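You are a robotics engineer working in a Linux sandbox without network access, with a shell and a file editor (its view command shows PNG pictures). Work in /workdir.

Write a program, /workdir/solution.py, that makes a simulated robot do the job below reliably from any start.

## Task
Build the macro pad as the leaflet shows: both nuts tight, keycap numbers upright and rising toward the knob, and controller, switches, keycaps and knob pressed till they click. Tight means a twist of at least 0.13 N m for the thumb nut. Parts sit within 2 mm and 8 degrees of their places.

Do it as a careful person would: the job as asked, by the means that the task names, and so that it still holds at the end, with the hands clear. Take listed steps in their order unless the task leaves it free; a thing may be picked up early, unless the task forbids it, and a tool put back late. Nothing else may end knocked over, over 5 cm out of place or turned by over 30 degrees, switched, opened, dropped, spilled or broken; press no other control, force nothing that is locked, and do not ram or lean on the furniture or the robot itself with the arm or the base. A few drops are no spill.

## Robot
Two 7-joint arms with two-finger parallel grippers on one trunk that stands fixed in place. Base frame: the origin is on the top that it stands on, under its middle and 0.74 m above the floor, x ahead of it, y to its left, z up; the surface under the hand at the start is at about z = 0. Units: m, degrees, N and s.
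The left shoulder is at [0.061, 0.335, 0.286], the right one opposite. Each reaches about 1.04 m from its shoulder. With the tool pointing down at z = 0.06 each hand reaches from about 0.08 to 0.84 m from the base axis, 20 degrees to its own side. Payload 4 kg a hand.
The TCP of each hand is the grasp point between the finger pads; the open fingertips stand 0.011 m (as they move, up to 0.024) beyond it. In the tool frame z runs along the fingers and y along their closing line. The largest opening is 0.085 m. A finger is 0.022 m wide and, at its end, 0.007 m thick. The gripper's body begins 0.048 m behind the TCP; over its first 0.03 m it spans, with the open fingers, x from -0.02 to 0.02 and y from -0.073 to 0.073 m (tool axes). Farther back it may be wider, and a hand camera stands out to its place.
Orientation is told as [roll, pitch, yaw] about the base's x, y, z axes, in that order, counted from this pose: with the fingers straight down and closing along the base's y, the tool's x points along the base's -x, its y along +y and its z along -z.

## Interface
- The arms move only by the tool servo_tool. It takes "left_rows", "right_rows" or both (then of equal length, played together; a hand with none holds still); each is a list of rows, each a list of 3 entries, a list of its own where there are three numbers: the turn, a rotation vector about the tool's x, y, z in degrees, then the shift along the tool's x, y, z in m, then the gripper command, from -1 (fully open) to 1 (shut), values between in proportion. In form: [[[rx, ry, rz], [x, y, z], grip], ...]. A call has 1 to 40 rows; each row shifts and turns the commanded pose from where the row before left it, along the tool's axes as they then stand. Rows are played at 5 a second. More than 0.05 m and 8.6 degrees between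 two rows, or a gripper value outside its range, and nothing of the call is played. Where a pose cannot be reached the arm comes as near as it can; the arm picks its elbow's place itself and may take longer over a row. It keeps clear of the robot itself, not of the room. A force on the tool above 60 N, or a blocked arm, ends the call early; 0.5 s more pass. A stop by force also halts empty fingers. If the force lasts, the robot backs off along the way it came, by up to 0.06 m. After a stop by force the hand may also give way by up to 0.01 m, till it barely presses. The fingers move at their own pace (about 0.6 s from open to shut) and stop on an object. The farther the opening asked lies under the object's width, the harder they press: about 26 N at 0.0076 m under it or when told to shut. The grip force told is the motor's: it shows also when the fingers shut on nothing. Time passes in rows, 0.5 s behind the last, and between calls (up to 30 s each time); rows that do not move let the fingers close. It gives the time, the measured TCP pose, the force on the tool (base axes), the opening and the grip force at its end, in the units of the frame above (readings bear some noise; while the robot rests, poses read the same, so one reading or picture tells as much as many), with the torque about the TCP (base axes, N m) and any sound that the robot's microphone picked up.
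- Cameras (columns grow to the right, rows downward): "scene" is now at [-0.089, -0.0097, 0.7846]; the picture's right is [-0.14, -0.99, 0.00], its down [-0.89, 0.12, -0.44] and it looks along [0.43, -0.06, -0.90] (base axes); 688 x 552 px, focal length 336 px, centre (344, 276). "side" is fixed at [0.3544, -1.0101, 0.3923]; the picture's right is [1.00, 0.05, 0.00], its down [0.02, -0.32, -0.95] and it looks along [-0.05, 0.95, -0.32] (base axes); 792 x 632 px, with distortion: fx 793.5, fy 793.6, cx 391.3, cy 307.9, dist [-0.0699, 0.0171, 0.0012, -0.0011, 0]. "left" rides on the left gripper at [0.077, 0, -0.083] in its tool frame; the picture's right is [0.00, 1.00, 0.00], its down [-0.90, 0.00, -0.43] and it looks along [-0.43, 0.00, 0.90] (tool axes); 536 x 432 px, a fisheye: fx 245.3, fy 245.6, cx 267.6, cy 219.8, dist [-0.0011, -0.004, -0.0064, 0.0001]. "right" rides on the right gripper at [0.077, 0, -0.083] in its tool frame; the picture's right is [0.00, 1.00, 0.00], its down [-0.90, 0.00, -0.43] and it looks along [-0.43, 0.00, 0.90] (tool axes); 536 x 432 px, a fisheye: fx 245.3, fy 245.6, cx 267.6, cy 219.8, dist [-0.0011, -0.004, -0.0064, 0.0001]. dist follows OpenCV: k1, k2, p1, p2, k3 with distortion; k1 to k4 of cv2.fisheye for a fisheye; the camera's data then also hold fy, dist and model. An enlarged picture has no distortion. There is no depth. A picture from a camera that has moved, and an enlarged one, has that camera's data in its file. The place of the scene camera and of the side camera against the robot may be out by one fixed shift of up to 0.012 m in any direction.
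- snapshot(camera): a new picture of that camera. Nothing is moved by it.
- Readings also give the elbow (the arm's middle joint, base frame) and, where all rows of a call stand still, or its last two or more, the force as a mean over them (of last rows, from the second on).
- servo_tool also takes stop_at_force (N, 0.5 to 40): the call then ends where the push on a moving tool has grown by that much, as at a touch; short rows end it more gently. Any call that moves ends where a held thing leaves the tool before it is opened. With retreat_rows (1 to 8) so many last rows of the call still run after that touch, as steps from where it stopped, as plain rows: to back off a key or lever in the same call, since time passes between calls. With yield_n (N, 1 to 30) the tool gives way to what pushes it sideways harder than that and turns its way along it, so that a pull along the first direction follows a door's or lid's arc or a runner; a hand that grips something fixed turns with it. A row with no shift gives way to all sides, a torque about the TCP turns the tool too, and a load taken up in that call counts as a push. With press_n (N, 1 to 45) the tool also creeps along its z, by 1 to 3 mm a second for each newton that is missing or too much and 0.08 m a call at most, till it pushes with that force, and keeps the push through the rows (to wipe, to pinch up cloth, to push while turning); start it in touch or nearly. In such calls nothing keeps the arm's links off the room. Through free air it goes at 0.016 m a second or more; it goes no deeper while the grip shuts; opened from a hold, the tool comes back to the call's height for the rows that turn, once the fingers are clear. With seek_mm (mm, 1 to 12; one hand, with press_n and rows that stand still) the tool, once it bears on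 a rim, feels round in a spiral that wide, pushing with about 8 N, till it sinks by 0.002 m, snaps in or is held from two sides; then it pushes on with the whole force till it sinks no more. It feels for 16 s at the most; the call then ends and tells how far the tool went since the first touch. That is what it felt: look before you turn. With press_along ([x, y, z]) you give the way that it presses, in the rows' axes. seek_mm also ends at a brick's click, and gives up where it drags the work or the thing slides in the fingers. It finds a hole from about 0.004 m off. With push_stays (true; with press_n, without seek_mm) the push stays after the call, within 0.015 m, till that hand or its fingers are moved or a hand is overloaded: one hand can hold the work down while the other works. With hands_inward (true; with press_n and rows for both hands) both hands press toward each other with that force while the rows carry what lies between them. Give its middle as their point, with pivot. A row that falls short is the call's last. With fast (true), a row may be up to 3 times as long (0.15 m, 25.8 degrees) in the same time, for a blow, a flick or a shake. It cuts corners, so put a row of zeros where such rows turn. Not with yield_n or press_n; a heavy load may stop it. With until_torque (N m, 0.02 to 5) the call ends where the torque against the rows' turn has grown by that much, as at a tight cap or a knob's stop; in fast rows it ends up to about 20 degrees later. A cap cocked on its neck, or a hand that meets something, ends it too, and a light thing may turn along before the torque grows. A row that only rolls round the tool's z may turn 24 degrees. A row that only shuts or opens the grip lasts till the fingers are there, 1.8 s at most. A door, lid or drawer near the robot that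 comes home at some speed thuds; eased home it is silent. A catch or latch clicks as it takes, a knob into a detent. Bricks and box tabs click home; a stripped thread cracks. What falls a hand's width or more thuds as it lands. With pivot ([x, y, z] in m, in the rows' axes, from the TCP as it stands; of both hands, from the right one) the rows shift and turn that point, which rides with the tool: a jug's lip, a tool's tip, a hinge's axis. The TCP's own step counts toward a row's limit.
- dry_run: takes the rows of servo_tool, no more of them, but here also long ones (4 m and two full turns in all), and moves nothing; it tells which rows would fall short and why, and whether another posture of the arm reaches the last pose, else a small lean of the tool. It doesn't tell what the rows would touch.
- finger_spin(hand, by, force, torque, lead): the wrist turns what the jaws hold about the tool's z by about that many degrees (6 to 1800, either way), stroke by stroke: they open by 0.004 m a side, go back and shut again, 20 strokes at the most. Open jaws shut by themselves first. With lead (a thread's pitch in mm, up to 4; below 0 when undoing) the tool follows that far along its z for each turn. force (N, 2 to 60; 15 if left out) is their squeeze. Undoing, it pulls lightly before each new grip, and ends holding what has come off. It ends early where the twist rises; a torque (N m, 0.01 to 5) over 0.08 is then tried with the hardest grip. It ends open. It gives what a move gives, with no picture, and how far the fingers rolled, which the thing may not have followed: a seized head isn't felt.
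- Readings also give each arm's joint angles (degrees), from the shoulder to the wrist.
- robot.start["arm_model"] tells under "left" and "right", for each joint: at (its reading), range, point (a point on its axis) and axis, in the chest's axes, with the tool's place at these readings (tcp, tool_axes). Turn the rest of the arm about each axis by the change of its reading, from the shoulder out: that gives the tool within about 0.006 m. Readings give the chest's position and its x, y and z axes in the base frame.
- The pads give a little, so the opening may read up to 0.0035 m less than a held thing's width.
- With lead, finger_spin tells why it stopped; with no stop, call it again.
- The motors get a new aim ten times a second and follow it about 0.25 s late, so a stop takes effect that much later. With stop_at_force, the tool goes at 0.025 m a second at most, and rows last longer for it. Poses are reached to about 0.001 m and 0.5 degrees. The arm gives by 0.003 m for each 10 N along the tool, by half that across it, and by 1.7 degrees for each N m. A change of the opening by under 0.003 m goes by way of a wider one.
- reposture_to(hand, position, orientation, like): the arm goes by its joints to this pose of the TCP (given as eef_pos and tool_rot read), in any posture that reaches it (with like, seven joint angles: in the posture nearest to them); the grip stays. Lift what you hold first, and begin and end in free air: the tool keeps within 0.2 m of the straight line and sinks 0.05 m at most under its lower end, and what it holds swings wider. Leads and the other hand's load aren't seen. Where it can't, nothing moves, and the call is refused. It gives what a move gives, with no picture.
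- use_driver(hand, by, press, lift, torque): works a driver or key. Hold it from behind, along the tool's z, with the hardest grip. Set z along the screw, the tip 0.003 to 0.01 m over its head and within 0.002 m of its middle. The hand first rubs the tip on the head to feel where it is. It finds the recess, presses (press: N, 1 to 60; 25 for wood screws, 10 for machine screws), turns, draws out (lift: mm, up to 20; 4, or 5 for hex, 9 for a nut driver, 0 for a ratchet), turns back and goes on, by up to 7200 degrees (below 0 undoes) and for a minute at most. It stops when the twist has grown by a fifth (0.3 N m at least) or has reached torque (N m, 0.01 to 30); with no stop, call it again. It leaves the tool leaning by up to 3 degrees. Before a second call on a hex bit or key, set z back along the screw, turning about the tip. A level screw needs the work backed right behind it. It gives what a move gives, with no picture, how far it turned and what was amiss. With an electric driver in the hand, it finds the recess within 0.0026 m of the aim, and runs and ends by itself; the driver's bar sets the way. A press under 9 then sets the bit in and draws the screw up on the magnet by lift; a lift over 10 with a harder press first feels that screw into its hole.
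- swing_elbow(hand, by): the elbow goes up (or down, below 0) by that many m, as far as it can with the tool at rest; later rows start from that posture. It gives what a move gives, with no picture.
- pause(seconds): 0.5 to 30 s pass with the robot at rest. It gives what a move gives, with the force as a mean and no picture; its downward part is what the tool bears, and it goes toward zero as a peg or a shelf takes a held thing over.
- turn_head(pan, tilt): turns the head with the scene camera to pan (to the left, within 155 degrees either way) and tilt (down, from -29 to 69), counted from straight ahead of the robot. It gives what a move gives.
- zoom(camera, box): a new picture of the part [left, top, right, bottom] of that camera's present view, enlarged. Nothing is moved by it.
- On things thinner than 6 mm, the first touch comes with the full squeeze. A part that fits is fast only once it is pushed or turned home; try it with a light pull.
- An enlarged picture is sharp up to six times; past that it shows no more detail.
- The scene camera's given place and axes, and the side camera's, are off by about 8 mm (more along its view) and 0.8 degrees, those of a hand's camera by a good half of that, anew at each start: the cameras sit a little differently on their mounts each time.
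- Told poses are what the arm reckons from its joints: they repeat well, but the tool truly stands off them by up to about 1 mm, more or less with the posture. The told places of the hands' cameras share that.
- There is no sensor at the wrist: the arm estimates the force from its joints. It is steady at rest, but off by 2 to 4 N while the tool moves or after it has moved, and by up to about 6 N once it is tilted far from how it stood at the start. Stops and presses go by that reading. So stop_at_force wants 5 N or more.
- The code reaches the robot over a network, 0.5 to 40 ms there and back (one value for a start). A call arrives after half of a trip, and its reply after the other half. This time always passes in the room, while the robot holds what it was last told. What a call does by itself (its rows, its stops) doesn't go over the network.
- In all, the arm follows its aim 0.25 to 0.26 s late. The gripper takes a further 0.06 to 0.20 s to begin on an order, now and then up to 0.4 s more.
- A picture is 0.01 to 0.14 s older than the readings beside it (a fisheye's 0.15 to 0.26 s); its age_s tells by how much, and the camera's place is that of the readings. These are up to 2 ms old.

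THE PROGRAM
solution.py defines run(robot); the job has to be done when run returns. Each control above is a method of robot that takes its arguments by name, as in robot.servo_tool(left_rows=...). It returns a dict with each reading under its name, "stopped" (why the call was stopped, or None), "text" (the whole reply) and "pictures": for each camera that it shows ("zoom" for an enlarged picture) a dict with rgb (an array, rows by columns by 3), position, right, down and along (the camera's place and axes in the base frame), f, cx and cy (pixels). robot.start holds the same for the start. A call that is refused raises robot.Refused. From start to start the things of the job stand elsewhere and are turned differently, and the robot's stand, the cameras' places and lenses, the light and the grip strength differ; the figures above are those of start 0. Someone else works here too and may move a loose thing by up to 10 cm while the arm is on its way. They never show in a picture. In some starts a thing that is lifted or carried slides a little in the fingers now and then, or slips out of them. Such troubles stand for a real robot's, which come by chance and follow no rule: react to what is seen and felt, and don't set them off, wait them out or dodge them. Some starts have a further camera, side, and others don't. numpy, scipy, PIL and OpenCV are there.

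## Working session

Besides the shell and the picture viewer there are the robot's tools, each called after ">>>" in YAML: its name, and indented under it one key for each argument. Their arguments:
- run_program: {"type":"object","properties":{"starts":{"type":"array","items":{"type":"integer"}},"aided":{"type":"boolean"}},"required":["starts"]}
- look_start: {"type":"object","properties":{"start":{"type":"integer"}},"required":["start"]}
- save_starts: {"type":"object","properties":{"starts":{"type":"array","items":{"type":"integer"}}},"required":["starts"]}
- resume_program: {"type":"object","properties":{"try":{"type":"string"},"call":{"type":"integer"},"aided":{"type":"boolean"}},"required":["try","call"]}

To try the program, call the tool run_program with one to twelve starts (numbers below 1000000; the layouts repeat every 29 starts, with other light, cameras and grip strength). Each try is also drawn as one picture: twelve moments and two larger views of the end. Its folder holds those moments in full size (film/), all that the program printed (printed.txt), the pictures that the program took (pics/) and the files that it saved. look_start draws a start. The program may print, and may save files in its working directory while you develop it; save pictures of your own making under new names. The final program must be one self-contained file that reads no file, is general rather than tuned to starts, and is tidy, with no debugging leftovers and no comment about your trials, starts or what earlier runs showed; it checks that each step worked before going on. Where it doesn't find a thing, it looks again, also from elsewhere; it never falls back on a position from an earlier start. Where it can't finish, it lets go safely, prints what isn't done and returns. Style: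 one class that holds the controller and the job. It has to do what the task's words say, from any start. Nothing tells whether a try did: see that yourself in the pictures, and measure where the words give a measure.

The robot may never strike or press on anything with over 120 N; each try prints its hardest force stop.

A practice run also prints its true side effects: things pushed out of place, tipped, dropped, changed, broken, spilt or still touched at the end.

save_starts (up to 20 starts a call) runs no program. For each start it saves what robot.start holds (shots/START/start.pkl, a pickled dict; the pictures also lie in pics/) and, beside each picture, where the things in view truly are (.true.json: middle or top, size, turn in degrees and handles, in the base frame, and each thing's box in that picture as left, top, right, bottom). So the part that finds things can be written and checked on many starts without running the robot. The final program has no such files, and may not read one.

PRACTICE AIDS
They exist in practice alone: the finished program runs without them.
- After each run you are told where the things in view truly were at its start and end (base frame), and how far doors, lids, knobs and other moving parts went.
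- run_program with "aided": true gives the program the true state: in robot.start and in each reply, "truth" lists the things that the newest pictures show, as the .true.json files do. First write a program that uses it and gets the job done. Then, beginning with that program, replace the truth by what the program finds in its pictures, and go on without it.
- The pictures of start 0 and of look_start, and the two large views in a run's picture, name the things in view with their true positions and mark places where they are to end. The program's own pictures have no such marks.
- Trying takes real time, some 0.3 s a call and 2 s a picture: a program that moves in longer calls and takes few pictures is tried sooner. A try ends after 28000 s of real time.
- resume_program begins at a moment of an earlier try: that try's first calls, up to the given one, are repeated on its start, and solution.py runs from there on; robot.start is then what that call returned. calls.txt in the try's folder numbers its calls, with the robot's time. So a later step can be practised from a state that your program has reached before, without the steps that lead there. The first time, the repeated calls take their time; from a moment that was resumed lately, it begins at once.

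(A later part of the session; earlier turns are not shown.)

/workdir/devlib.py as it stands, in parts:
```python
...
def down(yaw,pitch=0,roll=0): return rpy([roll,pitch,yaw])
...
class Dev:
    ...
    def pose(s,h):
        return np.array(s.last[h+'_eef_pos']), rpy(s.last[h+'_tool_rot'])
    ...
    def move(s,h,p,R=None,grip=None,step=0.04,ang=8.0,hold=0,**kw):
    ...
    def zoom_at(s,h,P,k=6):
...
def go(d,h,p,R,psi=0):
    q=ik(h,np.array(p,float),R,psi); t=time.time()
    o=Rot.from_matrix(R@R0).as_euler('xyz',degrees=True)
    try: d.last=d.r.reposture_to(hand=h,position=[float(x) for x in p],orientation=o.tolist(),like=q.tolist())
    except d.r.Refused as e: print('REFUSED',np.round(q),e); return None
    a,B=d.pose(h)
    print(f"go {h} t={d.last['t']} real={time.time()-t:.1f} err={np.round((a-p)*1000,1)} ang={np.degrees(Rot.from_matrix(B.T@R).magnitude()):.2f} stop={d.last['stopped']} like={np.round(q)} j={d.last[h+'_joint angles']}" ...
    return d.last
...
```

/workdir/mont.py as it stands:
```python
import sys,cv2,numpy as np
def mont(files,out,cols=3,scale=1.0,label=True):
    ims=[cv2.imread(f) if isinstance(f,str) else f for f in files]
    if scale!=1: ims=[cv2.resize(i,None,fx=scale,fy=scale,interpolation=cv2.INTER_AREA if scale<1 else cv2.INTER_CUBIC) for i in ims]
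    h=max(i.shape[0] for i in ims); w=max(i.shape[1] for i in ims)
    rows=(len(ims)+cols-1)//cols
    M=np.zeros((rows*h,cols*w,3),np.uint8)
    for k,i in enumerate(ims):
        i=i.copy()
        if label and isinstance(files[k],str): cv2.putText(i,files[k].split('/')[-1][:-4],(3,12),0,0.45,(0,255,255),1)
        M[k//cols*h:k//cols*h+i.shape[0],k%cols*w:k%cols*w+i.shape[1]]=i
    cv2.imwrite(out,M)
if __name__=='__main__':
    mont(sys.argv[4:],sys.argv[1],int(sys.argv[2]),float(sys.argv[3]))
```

View /workdir/pics/a.png

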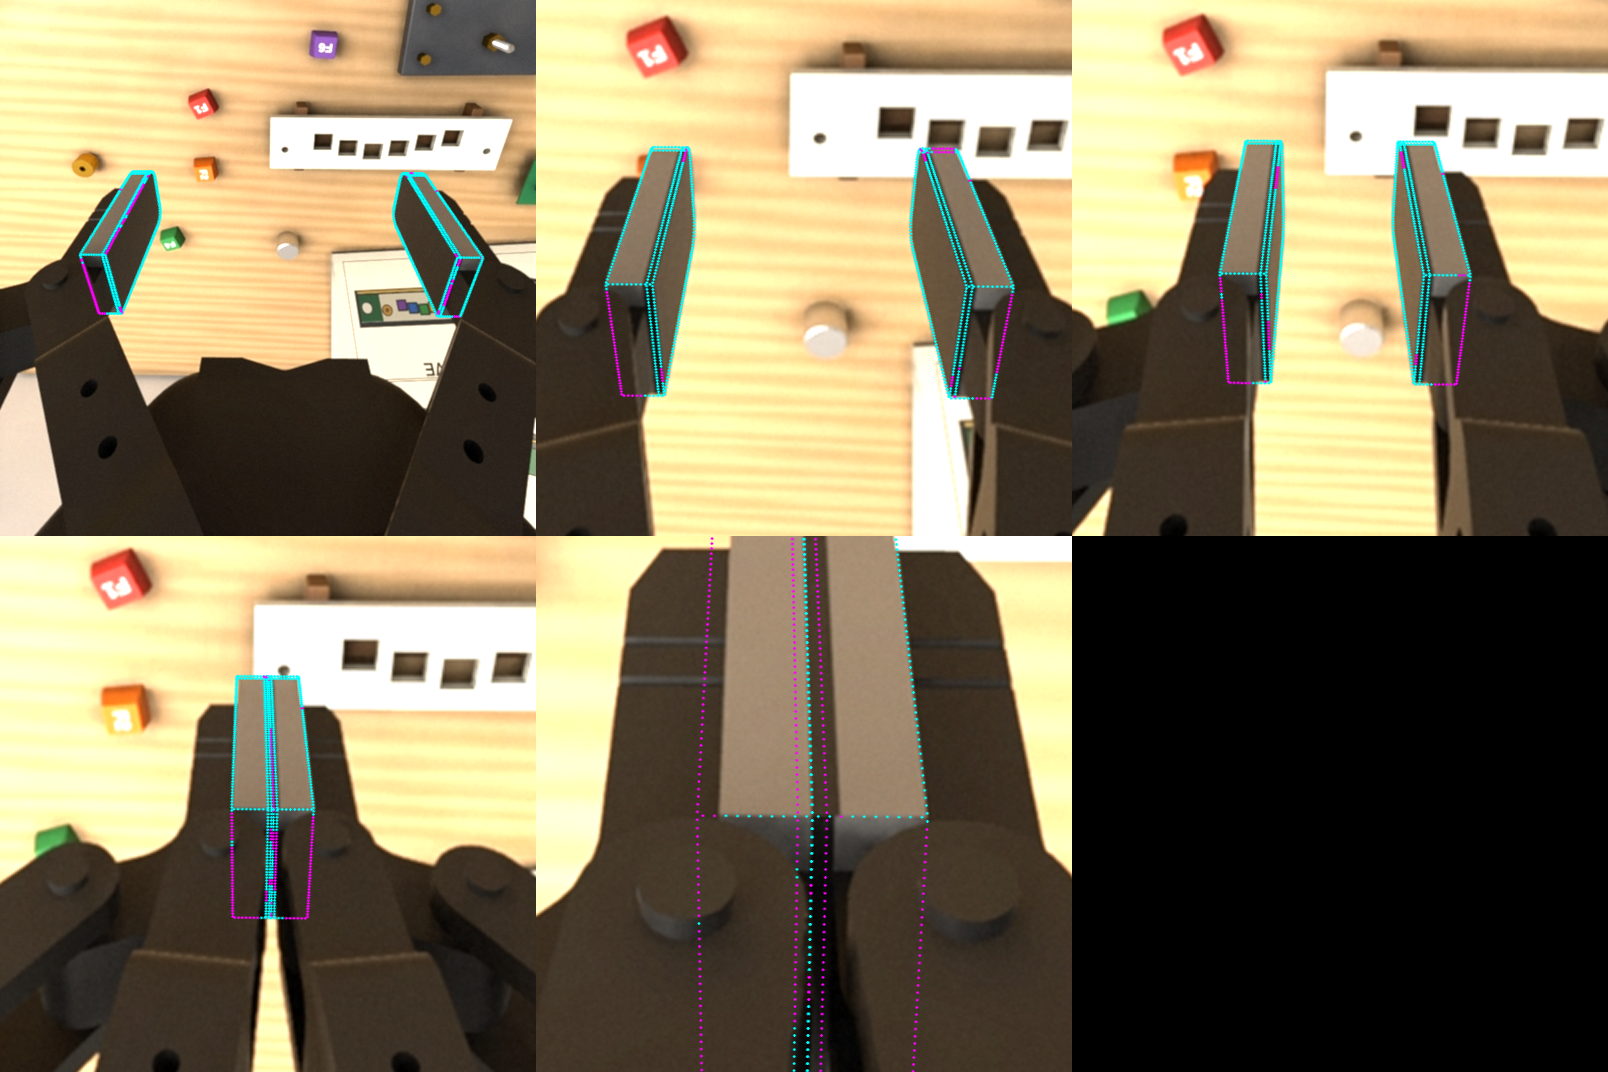

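```bash
cd /workdir
cat > solution.py <<'EOF'
import sys,os; sys.path.insert(0,'/workdir')
from devlib import *
def run(robot):
    d=Dev(robot); out=[]
    def keep(name,pic,h=None):
        pic['name']=name; pic['hand']=h
        if h: pic['tool']=d.pose(h); pic['width']=d.last[h+'_width']
        out.append(pic)
    def shot(name,h,P,k): keep(name,d.zoom_at(h,P,k)['pictures']['zoom'],h)
    for h,s in (('left',1),('right',-1)):
        go(d,h,[0.33,0.27*s,0.28],down(-90*s+0),0)
        p,R=d.pose(h)
        shot('f2',h,p+R@[0,0,0],2)
        shot('fa',h,p+R@[0,0.045,-0.005],5); shot('fb',h,p+R@[0,-0.045,-0.005],5)
        shot('over',h,[0.33,0.27*s,0],1.3)
        d.move(h,p,R,grip=0.3,hold=3)
        shot('fc',h,p+R@[0,0,0.005],4)
        d.move(h,p,R,grip=-1)
        go(d,h,[0.24,0.33*s,0.62],down(-20*s,-30),0)
    r=robot.turn_head(pan=0,tilt=66)
    pic=robot.snapshot(camera='scene')['pictures']['scene']; keep('scene',pic)
    Rc=np.array([pic['right'],pic['down'],pic['along']])
    for x in (0.16,0.46):
        for y in (-0.39,0,0.39):
            P=np.array([[x+a*0.17,y+b*0.22,0] for a in(-1,1) for b in(-1,1)])
            q=(P-pic['position'])@Rc.T; uv=q[:,:2]/q[:,2:]*pic['f']+[pic['cx'],pic['cy']]
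            box=np.r_[uv.min(0),uv.max(0)].round().astype(int).tolist()
            keep('tile',robot.zoom(camera='scene',box=box)['pictures']['zoom'])
    pickle.dump(out,open('shots.pkl','wb'))
    print('END')
EOF
```

```text
(no output)
```

>>> run_program:
  starts: [0,4,19]

```text
start 0: the program ran to its end; ended at 33 s after 26 calls; force stops 0; side effects: none; picture: runs/005_start0/film.png
truly, at the start (base frame, m): macro pad base middle [0.133, -0.042, 0.017], turned -107.0 degrees; circuit board middle [0.299, -0.033, 0.018], turned 73.0 degrees; switch plate middle [0.359, -0.217, 0.014], turned -86.0 degrees; thumb nut middle [0.386, -0.333, 0.006], turned 161.0 degrees; thumb nut middle [0.488, -0.302, 0.006], turned -116.0 degrees; blue controller middle [0.43, 0.23, 0.006], turned 130.0 degrees; key switch middle [0.247, 0.158, 0.008], turned 179.0 degrees; key switch middle [0.056, 0.197, 0.008], turned -34.0 degrees; key switch middle [0.548, 0.287, 0.008], turned 10.0 degrees; key switch middle [0.229, 0.236, 0.02], turned 126.0 degrees; key switch middle [0.179, 0.16, 0.008], turned -19.0 degrees; key switch middle [0.219, 0.118, 0.008], turned 138.0 degrees; red keycap middle [0.287, -0.187, 0.006], turned -81.0 degrees; orange keycap middle [0.211, -0.36, 0.006], turned -110.0 degrees; yellow keycap middle [0.227, -0.217, 0.006], turned -123.0 degrees; green keycap middle [0.355, -0.106, 0.006], turned 79.0 degrees
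truly, at the end (base frame, m): macro pad base middle [0.133, -0.042, 0.017], turned -107.0 degrees; circuit board middle [0.299, -0.033, 0.018], turned 73.0 degrees; switch plate middle [0.359, -0.217, 0.014], turned -86.0 degrees; thumb nut middle [0.386, -0.333, 0.006], turned 161.0 degrees; thumb nut middle [0.488, -0.302, 0.006], turned -116.0 degrees; blue controller middle [0.43, 0.23, 0.006], turned 130.0 degrees; key switch middle [0.247, 0.158, 0.008], turned 179.0 degrees; key switch middle [0.056, 0.197, 0.008], turned -34.0 degrees; key switch middle [0.548, 0.287, 0.008], turned 10.0 degrees; key switch middle [0.229, 0.236, 0.02], turned 126.0 degrees; key switch middle [0.179, 0.16, 0.008], turned -19.0 degrees; key switch middle [0.219, 0.118, 0.008], turned 138.0 degrees; red keycap middle [0.287, -0.187, 0.006], turned -81.0 degrees; orange keycap middle [0.211, -0.36, 0.006], turned -110.0 degrees; yellow keycap middle [0.227, -0.217, 0.006], turned -123.0 degrees; green keycap middle [0.355, -0.106, 0.006], turned 79.0 degrees
go left t=12.8 real=7.6 err=[-0.1 -0.1  0.1] ang=0.33 stop=None like=[-167.    2. -180.  114.    0.   68. -103.] j=[-143.1, 1.7, -151.6, 113.4, 0.8, 68.0, -98.5]
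zoom 1.2 s
zoom 0.5 s
zoom 0.6 s
zoom 1.1 s
move left t=14.6 real=1.1 err=[0. 0. 0.] ang=0.40 F=[0.9, 0.1, 0.3] w=0.0296 gf=0.1 stop=None j=[-143.0, 1.7, -151.5, 113.4, 0.8, 68.0, -99.0]
zoom 0.7 s
move left t=15.8 real=0.6 err=[ 0.   0.1 -0.1] ang=0.10 F=[0.7, -0.1, 0.3] w=0.0851 gf=0.2 stop=None j=[-142.9, 1.7, -151.4, 113.4, 0.8, 68.0, -98.4]
REFUSED [ 123.   23. -180.   70.  -34.  121. -124.] it found no way there; nothing moved
go right t=28.2 real=6.9 err=[-0.7 -0.1  0.3] ang=0.25 stop=None like=[-167.    2. -180.  114.    0.   68. -103.] j=[-149.3, 1.6, -157.6, 113.3, 0.7, 68.4, -98.7]
zoom 1.0 s
zoom 0.6 s
zoom 0.6 s
zoom 0.7 s
move right t=30.1 real=1.1 err=[ 1.   0.  -0.4] ang=0.10 F=[1.1, -0.5, 1.1] w=0.0296 gf=0.0 stop=None j=[-149.2, 1.4, -157.4, 113.2, 0.7, 68.4, -98.6]
zoom 0.7 s
move right t=31.3 real=0.6 err=[-0.2  0.  -0.2] ang=0.42 F=[2.4, -0.2, 2.5] w=0.0851 gf=0.1 stop=None j=[-148.8, 1.9, -157.4, 113.6, 1.0, 68.0, -99.2]
REFUSED [ 123.   23. -180.   70.  -34.  121. -124.] it found no way there; nothing moved
END

start 4: the program ran to its end; ended at 34 s after 26 calls; force stops 0; side effects: none; picture: runs/005_start4/film.png
truly, at the start (base frame, m): macro pad base middle [0.311, 0.078, 0.017], turned -84.0 degrees; circuit board middle [0.423, 0.23, 0.023], turned -95.0 degrees; switch plate middle [0.403, -0.015, 0.014], turned -90.0 degrees; thumb nut middle [0.431, -0.327, 0.006], turned -47.0 degrees; thumb nut middle [0.357, -0.214, 0.006], turned -105.0 degrees; blue controller middle [0.13, 0.469, 0.006], turned -57.0 degrees; key switch middle [0.293, 0.514, 0.008], turned 117.0 degrees; key switch middle [0.325, 0.476, 0.008], turned 28.0 degrees; key switch middle [0.325, 0.246, 0.008], turned 78.0 degrees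; key switch middle [0.182, 0.062, 0.008], turned -13.0 degrees; key switch middle [0.157, 0.235, 0.008], turned -52.0 degrees; key switch middle [0.223, 0.35, 0.008], turned -40.0 degrees; red keycap middle [0.196, -0.064, 0.006], turned -104.0 degrees; orange keycap middle [0.411, -0.168, 0.006], turned 138.0 degrees; yellow keycap middle [0.222, -0.156, 0.006], turned -68.0 degrees; green keycap middle [0.24, 0.191, 0.006], turned -109.0 degrees
truly, at the end (base frame, m): macro pad base middle [0.311, 0.078, 0.017], turned -84.0 degrees; circuit board middle [0.423, 0.23, 0.023], turned -95.0 degrees; switch plate middle [0.403, -0.015, 0.014], turned -90.0 degrees; thumb nut middle [0.431, -0.327, 0.006], turned -47.0 degrees; thumb nut middle [0.357, -0.214, 0.006], turned -105.0 degrees; blue controller middle [0.13, 0.469, 0.006], turned -57.0 degrees; key switch middle [0.293, 0.514, 0.008], turned 117.0 degrees; key switch middle [0.325, 0.476, 0.008], turned 28.0 degrees; key switch middle [0.325, 0.246, 0.008], turned 78.0 degrees; key switch middle [0.182, 0.062, 0.008], turned -13.0 degrees; key switch middle [0.157, 0.235, 0.008], turned -52.0 degrees; key switch middle [0.223, 0.35, 0.008], turned -40.0 degrees; red keycap middle [0.196, -0.064, 0.006], turned -104.0 degrees; orange keycap middle [0.411, -0.168, 0.006], turned 138.0 degrees; yellow keycap middle [0.222, -0.156, 0.006], turned -68.0 degrees; green keycap middle [0.24, 0.191, 0.006], turned -109.0 degrees
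go left t=12.8 real=5.8 err=[-0.4 -0.3  0. ] ang=0.35 stop=None like=[-167.    2. -180.  114.    0.   68. -103.] j=[-148.2, 1.9, -156.8, 113.5, 1.0, 68.0, -98.8]
zoom 1.2 s
zoom 0.6 s
zoom 0.6 s
zoom 1.1 s
move left t=14.8 real=1.0 err=[0. 0. 0.] ang=0.00 F=[1.0, -0.4, 0.5] w=0.0299 gf=0.0 stop=None j=[-148.2, 1.8, -156.8, 113.5, 1.0, 68.0, -98.8]
zoom 0.7 s
move left t=16.0 real=0.6 err=[0.  0.1 0. ] ang=0.00 F=[0.3, -0.5, 0.6] w=0.0853 gf=0.0 stop=None j=[-148.2, 1.8, -156.8, 113.5, 1.0, 68.0, -98.8]
REFUSED [ 123.   23. -180.   70.  -34.  121. -124.] it found no way there; nothing moved
go right t=28.9 real=7.2 err=[ 0.1 -0.2  0.3] ang=0.10 stop=None like=[-167.    2. -180.  114.    0.   68. -103.] j=[-144.8, 1.7, -153.1, 113.3, 0.8, 68.2, -98.7]
zoom 0.9 s
zoom 0.6 s
zoom 0.6 s
zoom 0.7 s
move right t=30.9 real=1.0 err=[ 0.1  0.  -0.1] ang=0.10 F=[-0.5, 1.6, -0.4] w=0.0299 gf=0.1 stop=None j=[-144.8, 1.7, -153.1, 113.3, 0.8, 68.1, -98.7]
zoom 0.7 s
move right t=32.1 real=0.6 err=[ 0.1  0.  -0.1] ang=0.10 F=[-0.6, 1.8, -0.2] w=0.0853 gf=0.0 stop=None j=[-144.8, 1.7, -153.1, 113.3, 0.8, 68.1, -98.7]
REFUSED [ 123.   23. -180.   70.  -34.  121. -124.] it found no way there; nothing moved
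END

start 19: the program ran to its end; ended at 33 s after 26 calls; force stops 0; side effects: none; picture: runs/005_start19/film.png
truly, at the start (base frame, m): macro pad base middle [0.309, 0.012, 0.017], turned -86.0 degrees; circuit board middle [0.396, 0.161, 0.023], turned -88.0 degrees; switch plate middle [0.431, -0.087, 0.014], turned -87.0 degrees; thumb nut middle [0.211, -0.09, 0.006], turned 62.0 degrees; thumb nut middle [0.493, -0.244, 0.006], turned -168.0 degrees; blue controller middle [0.145, 0.378, 0.006], turned -17.0 degrees; key switch middle [0.507, 0.462, 0.008], turned -69.0 degrees; key switch middle [0.191, 0.071, 0.008], turned -77.0 degrees; key switch middle [0.491, 0.302, 0.008], turned -104.0 degrees; key switch middle [0.319, 0.29, 0.007], turned -53.0 degrees; key switch middle [0.243, 0.103, 0.008], turned -112.0 degrees; key switch middle [0.464, 0.126, 0.008], turned 103.0 degrees; red keycap middle [0.36, -0.276, 0.006], turned -120.0 degrees; orange keycap middle [0.139, -0.023, 0.006], turned 73.0 degrees; yellow keycap middle [0.417, -0.21, 0.006], turned -61.0 degrees; green keycap middle [0.432, -0.382, 0.006], turned -155.0 degrees
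truly, at the end (base frame, m): macro pad base middle [0.309, 0.012, 0.017], turned -86.0 degrees; circuit board middle [0.396, 0.161, 0.023], turned -88.0 degrees; switch plate middle [0.431, -0.087, 0.014], turned -87.0 degrees; thumb nut middle [0.211, -0.09, 0.006], turned 62.0 degrees; thumb nut middle [0.493, -0.244, 0.006], turned -168.0 degrees; blue controller middle [0.145, 0.378, 0.006], turned -17.0 degrees; key switch middle [0.507, 0.462, 0.008], turned -69.0 degrees; key switch middle [0.191, 0.071, 0.008], turned -77.0 degrees; key switch middle [0.491, 0.302, 0.008], turned -104.0 degrees; key switch middle [0.319, 0.29, 0.007], turned -53.0 degrees; key switch middle [0.243, 0.103, 0.008], turned -112.0 degrees; key switch middle [0.464, 0.126, 0.008], turned 103.0 degrees; red keycap middle [0.36, -0.276, 0.006], turned -120.0 degrees; orange keycap middle [0.139, -0.023, 0.006], turned 73.0 degrees; yellow keycap middle [0.417, -0.21, 0.006], turned -61.0 degrees; green keycap middle [0.432, -0.382, 0.006], turned -155.0 degrees
go left t=12.6 real=6.7 err=[ 0.   0.2 -0.5] ang=0.10 stop=None like=[-167.    2. -180.  114.    0.   68. -103.] j=[-145.9, 1.6, -154.3, 113.4, 0.8, 68.1, -98.7]
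zoom 1.1 s
zoom 0.7 s
zoom 0.6 s
zoom 1.3 s
move left t=14.4 real=1.0 err=[0. 0. 0.] ang=0.00 F=[-3.5, -0.2, -1.9] w=0.0296 gf=0.0 stop=None j=[-145.9, 1.6, -154.3, 113.4, 0.8, 68.1, -98.7]
zoom 0.7 s
move left t=15.7 real=0.7 err=[ 0.   0.  -0.1] ang=0.00 F=[-3.7, 0.0, -2.1] w=0.0851 gf=0.1 stop=None j=[-145.9, 1.6, -154.3, 113.4, 0.8, 68.0, -98.7]
REFUSED [ 123.   23. -180.   70.  -34.  121. -124.] it found no way there; nothing moved
go right t=28.6 real=7.0 err=[-0.4 -0.5  0. ] ang=0.25 stop=None like=[-167.    2. -180.  114.    0.   68. -103.] j=[-143.8, 1.8, -152.1, 113.5, 0.8, 67.9, -98.8]
zoom 1.0 s
zoom 0.6 s
zoom 0.5 s
zoom 0.9 s
move right t=30.4 real=1.1 err=[-0.2  0.5 -0.1] ang=0.10 F=[-0.5, -0.7, 0.5] w=0.03 gf=0.1 stop=None j=[-143.7, 1.8, -152.2, 113.5, 0.9, 67.9, -98.9]
zoom 0.7 s
move right t=31.7 real=0.7 err=[-0.1 -0.5 -0.1] ang=0.10 F=[-0.5, 0.3, -0.1] w=0.0851 gf=0.1 stop=None j=[-143.7, 1.9, -152.1, 113.5, 0.9, 67.9, -98.7]
REFUSED [ 123.   23. -180.   70.  -34.  121. -124.] it found no way there; nothing moved
END
```

```bash
cd /workdir; ls runs; d=$(ls -d runs/* | tail -1); python3 - $d <<'EOF'
import pickle,sys,cv2
from mont import mont
S=pickle.load(open(sys.argv[1]+'/shots.pkl','rb'))
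print([(s['name'],s['rgb'].shape[:2],s['f']) for s in S])
mont([s['rgb'][:,:,::-1] for s in S if s['name']=='tile'][::-1],'pics/a.png',3,0.8)
mont([s['rgb'][:,:,::-1] for s in S if s['name']!='tile'],'pics/b.png',4,0.55)
EOF
```

```text
002_start0
003_start2
004_start2
005_start0
005_start19
005_start4
[('f2', (536, 536), 337.9), ('fa', (536, 536), 883.7), ('fb', (536, 536), 882.9), ('over', (536, 536), 125.0), ('fc', (536, 536), 873.6), ('f2', (536, 536), 337.9), ('fa', (536, 536), 883.7), ('fb', (536, 536), 882.9), ('over', (536, 536), 125.0), ('fc', (536, 536), 873.6), ('scene', (552, 688), 313.7), ('tile', (552, 688), 1101.1), ('tile', (552, 688), 1172.9), ('tile', (552, 688), 1101.1), ('tile', (552, 688), 1292.3), ('tile', (552, 688), 1365.9), ('tile', (552, 688), 1292.3)]
```

View /workdir/pics/a.png

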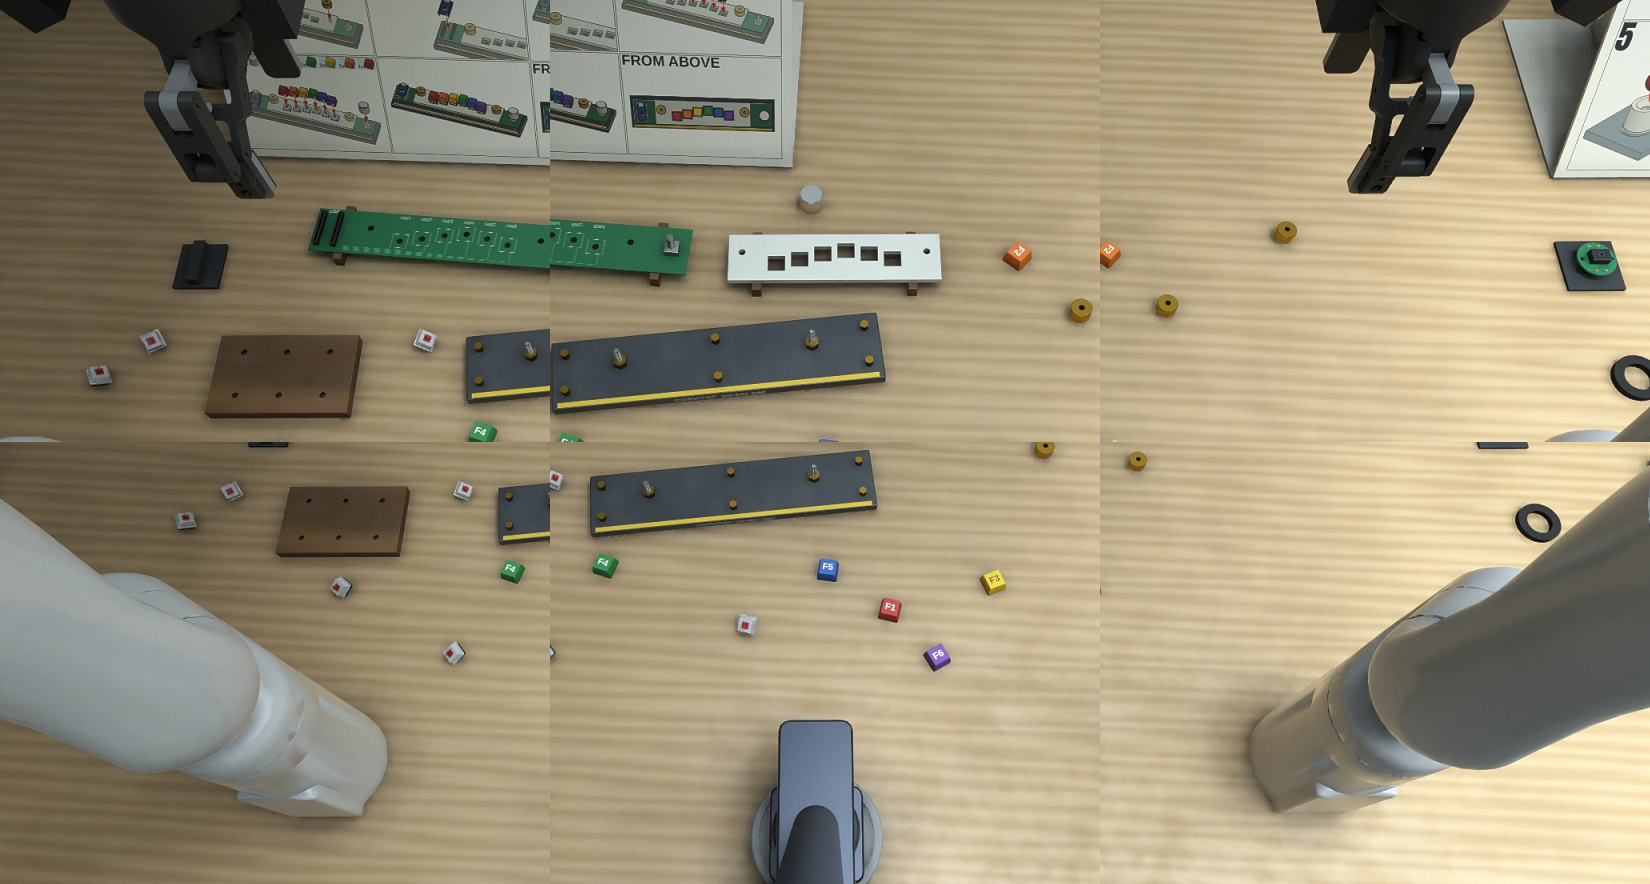

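View /workdir/pics/b.png

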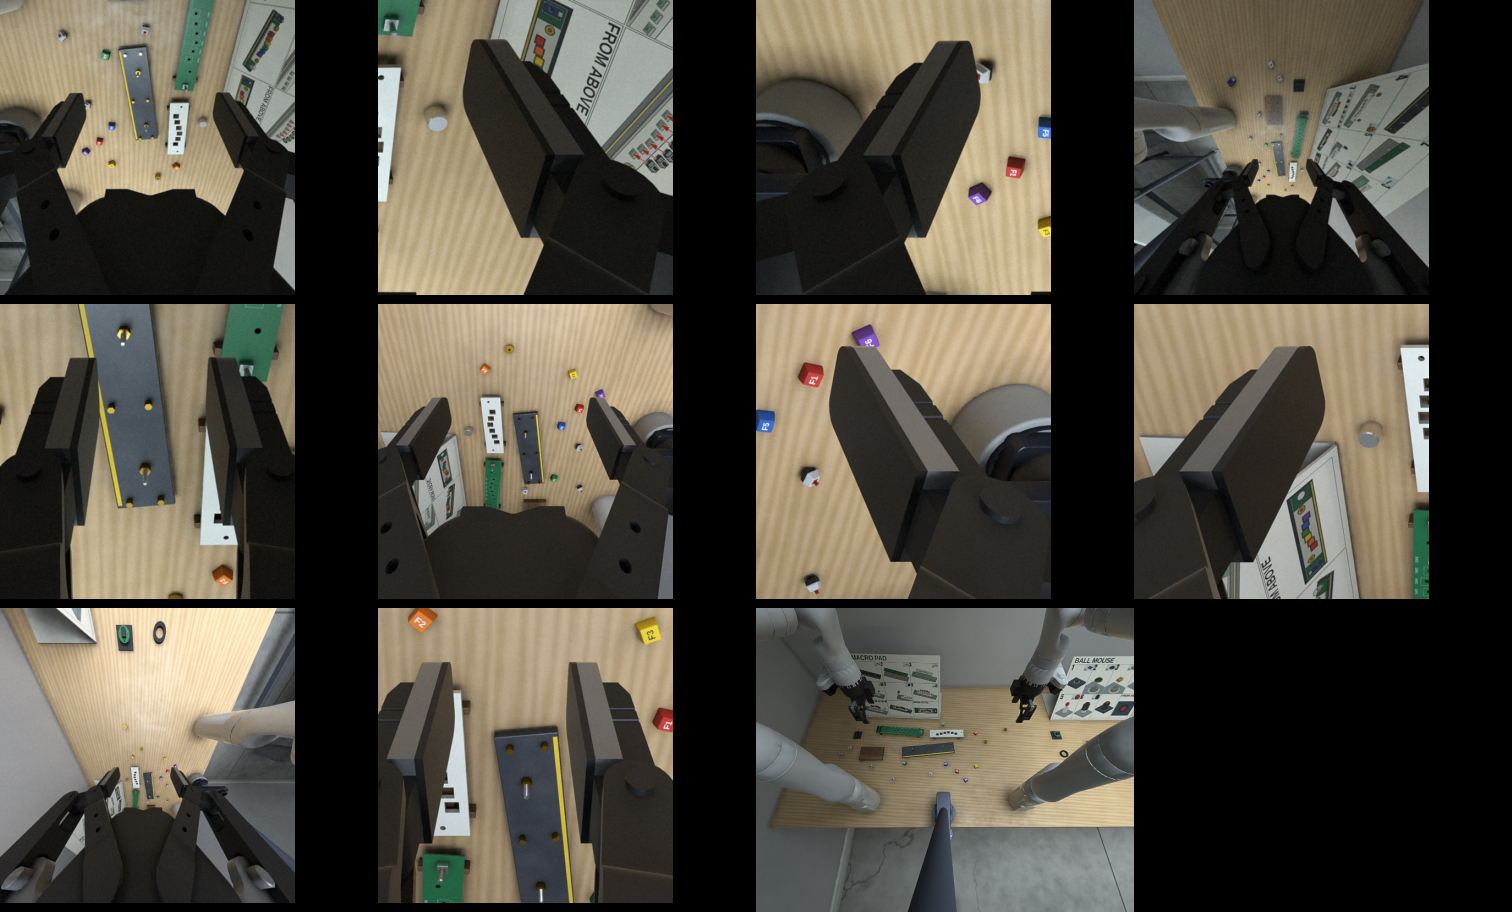

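```bash
cd /workdir; ls; wc -l src/* dev/*.py devlib.py; cat src/p0_head.py src/p1_shapes.py
```

```text
__pycache__
dev
devlib.py
dump.py
mont.py
pics
runs
shots
solution.py
src
start0
summ.py
   81 src/p0_head.py
   74 src/p1_shapes.py
  108 src/p3_vision.py
   63 dev/lib.py
   25 dev/m1.py
   36 dev/m2.py
   34 dev/m3.py
   22 dev/m4.py
   19 dev/meas.py
   71 devlib.py
  533 total
"""Builds the macro pad: board, plate, nuts, controller, switches, keycaps and knob, in that order.

Every part is found by its colour, measured by fitting an edge model to hand camera pictures,
measured again in the fingers, and led to its seat by what the same camera sees of the seat.
Lengths are in m, but the shapes of the parts are written in mm.
"""
import itertools
from types import SimpleNamespace as Record

import cv2
import numpy as np
from scipy.spatial import ConvexHull
from scipy.spatial.transform import Rotation

MM = 0.001
UP = np.array([0.0, 0.0, 1.0])


# ---------------------------------------------------------------- poses (4 x 4 matrices)

def shift(x=0.0, y=0.0, z=0.0):
    pose = np.eye(4)
    pose[:3, 3] = x, y, z
    return pose


def turn(axis, degrees):
    i, j = {"x": (1, 2), "y": (2, 0), "z": (0, 1)}[axis]
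    c, s = np.cos(np.radians(degrees)), np.sin(np.radians(degrees))
    pose = np.eye(4)
    pose[i, i], pose[i, j], pose[j, i], pose[j, j] = c, -s, s, c
    return pose


def frame(axes, origin):
    pose = np.eye(4)
    pose[:3, :3], pose[:3, 3] = axes, origin
    return pose


def inverse(pose):
    return frame(pose[:3, :3].T, -pose[:3, :3].T @ pose[:3, 3])


def apply(pose, points):
    return np.asarray(points) @ pose[:3, :3].T + pose[:3, 3]


def moved(pose, step):
    """The pose shifted by step[:3] and turned about its own origin by the rotation vector step[3:]."""
    return frame(Rotation.from_rotvec(step[3:]).as_matrix() @ pose[:3, :3], pose[:3, 3] + step[:3])


def difference(pose, other):
    """The step that takes `other` to `pose`."""
    return np.r_[pose[:3, 3] - other[:3, 3], Rotation.from_matrix(pose[:3, :3] @ other[:3, :3].T).as_rotvec()]


def raised(pose, height):
    return shift(z=height) @ pose


def distance(pose, other):
    return float(np.linalg.norm(pose[:3, 3] - other[:3, 3]))


def angle(pose, other):
    return float(np.degrees(np.arccos(np.clip((np.sum(pose[:3, :3] * other[:3, :3]) - 1) / 2, -1, 1))))


def tilt(pose):
    return float(np.degrees(np.arccos(np.clip(pose[2, 2], -1, 1))))


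def heading(pose):
    return float(np.degrees(np.arctan2(pose[1, 0], pose[0, 0])))


def unit(vectors):
    return vectors / np.maximum(np.linalg.norm(vectors, axis=-1, keepdims=True), 1e-12)


# ---------------------------------------------------------------- edge models

def oblong(half_x, half_y, cut=0.0, at=(0, 0)):
    """Counterclockwise outline of a rectangle, with its corners cut off if asked."""
    x, y = half_x, half_y
    half = [(x, -y + cut), (x, y - cut), (x - cut, y), (-x + cut, y)] if cut else [(x, -y), (x, y)]
    return np.vstack([half, np.negative(half)]) + at


def ring(radius, at=(0, 0), sides=24, start=0.0):
    angles = np.radians(start) + np.arange(sides) * 2 * np.pi / sides
    return radius * np.c_[np.cos(angles), np.sin(angles)] + at


def solid(lower, z0, z1, upper=None, edges="bst", rounded=False):
    """A convex body between two outlines; `edges` names those that show: bottom, side, top."""
    low = np.c_[lower, np.full(len(lower), z0)] * MM
    high = np.c_[lower if upper is None else upper, np.full(len(lower), z1)] * MM
    low_next, high_next = np.roll(low, -1, 0), np.roll(high, -1, 0)
    sides = unit(np.cross(low_next - low, high - low))
    tops = np.tile(UP, (len(low), 1))
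    kinds = {"b": (low, low_next, sides, -tops, False), "t": (high, high_next, sides, tops, False),
             "s": (low, high, sides, np.roll(sides, 1, 0), rounded)}
    planes = np.vstack([np.c_[sides, -np.sum(sides * low, 1)], [0, 0, 1, -z1 * MM], [0, 0, -1, z0 * MM]])
    return Record(lines=[kinds[kind] for kind in edges], planes=planes, corners=np.vstack([low, high]))


def mark(outline, z, facing=1):
    """An outline drawn on a flat face, or the rim of a hole in it."""
    points = np.c_[outline, np.full(len(outline), z)] * MM
    normals = np.tile(UP * facing, (len(points), 1))
    return Record(lines=[(points, np.roll(points, -1, 0), normals, normals, False)], planes=None, corners=None)


def placed(pieces, pose):
    """The pieces, moved by the pose."""
    axes, result = pose[:3, :3].T, []
    for piece in pieces:
        lines = [(apply(pose, starts), apply(pose, ends), firsts @ axes, seconds @ axes, rounded)
                 for starts, ends, firsts, seconds, rounded in piece.lines]
        body = piece.planes is not None
        result.append(Record(lines=lines, planes=piece.planes @ inverse(pose) if body else None,
                             corners=apply(pose, piece.corners) if body else None))
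    return result


def edge_model(pieces, spacing):
    """Points along the pieces' edges, each with its direction and the normals of the faces beside it."""
    rows = []
    for piece in pieces:
        for starts, ends, firsts, seconds, rounded in piece.lines:
            for start, end, first, second in zip(starts, ends, firsts, seconds):
                count = max(1, int(np.linalg.norm(end - start) / (spacing * MM) + 0.37))
                share = (np.arange(count)[:, None] + 0.5) / count
                rest = np.r_[unit(end - start), first, second, rounded]
                rows.append(np.c_[start + share * (end - start), np.tile(rest, (count, 1))])
    rows = np.vstack(rows) if rows else np.zeros((0, 13))
    bodies = [piece for piece in pieces if piece.planes is not None]
    return Record(points=rows[:, :3], along=rows[:, 3:6], first=rows[:, 6:9], second=rows[:, 9:12],
                  rounded=rows[:, 12] > 0, planes=np.vstack([body.planes for body in bodies]),
                  starts=np.cumsum([0] + [len(body.planes) for body in bodies[:-1]]),
                  corners=np.vstack([body.corners for body in bodies]))


def hidden(model, points, eye):
    """Which points the model's bodies hide from the eye (all in the model's frame)."""
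    outside = points @ model.planes[:, :3].T + model.planes[:, 3] + 0.04 * MM
    rate = (eye - points) @ model.planes[:, :3].T
    crossing = -outside / np.where(np.abs(rate) < 1e-12, 1e-12, rate)
    enter = np.maximum.reduceat(np.where(rate < 0, crossing, 0.0), model.starts, axis=1)
    leave = np.minimum.reduceat(np.where(rate >= 0, crossing, 1.0), model.starts, axis=1)
    return (enter < leave).any(1)
```

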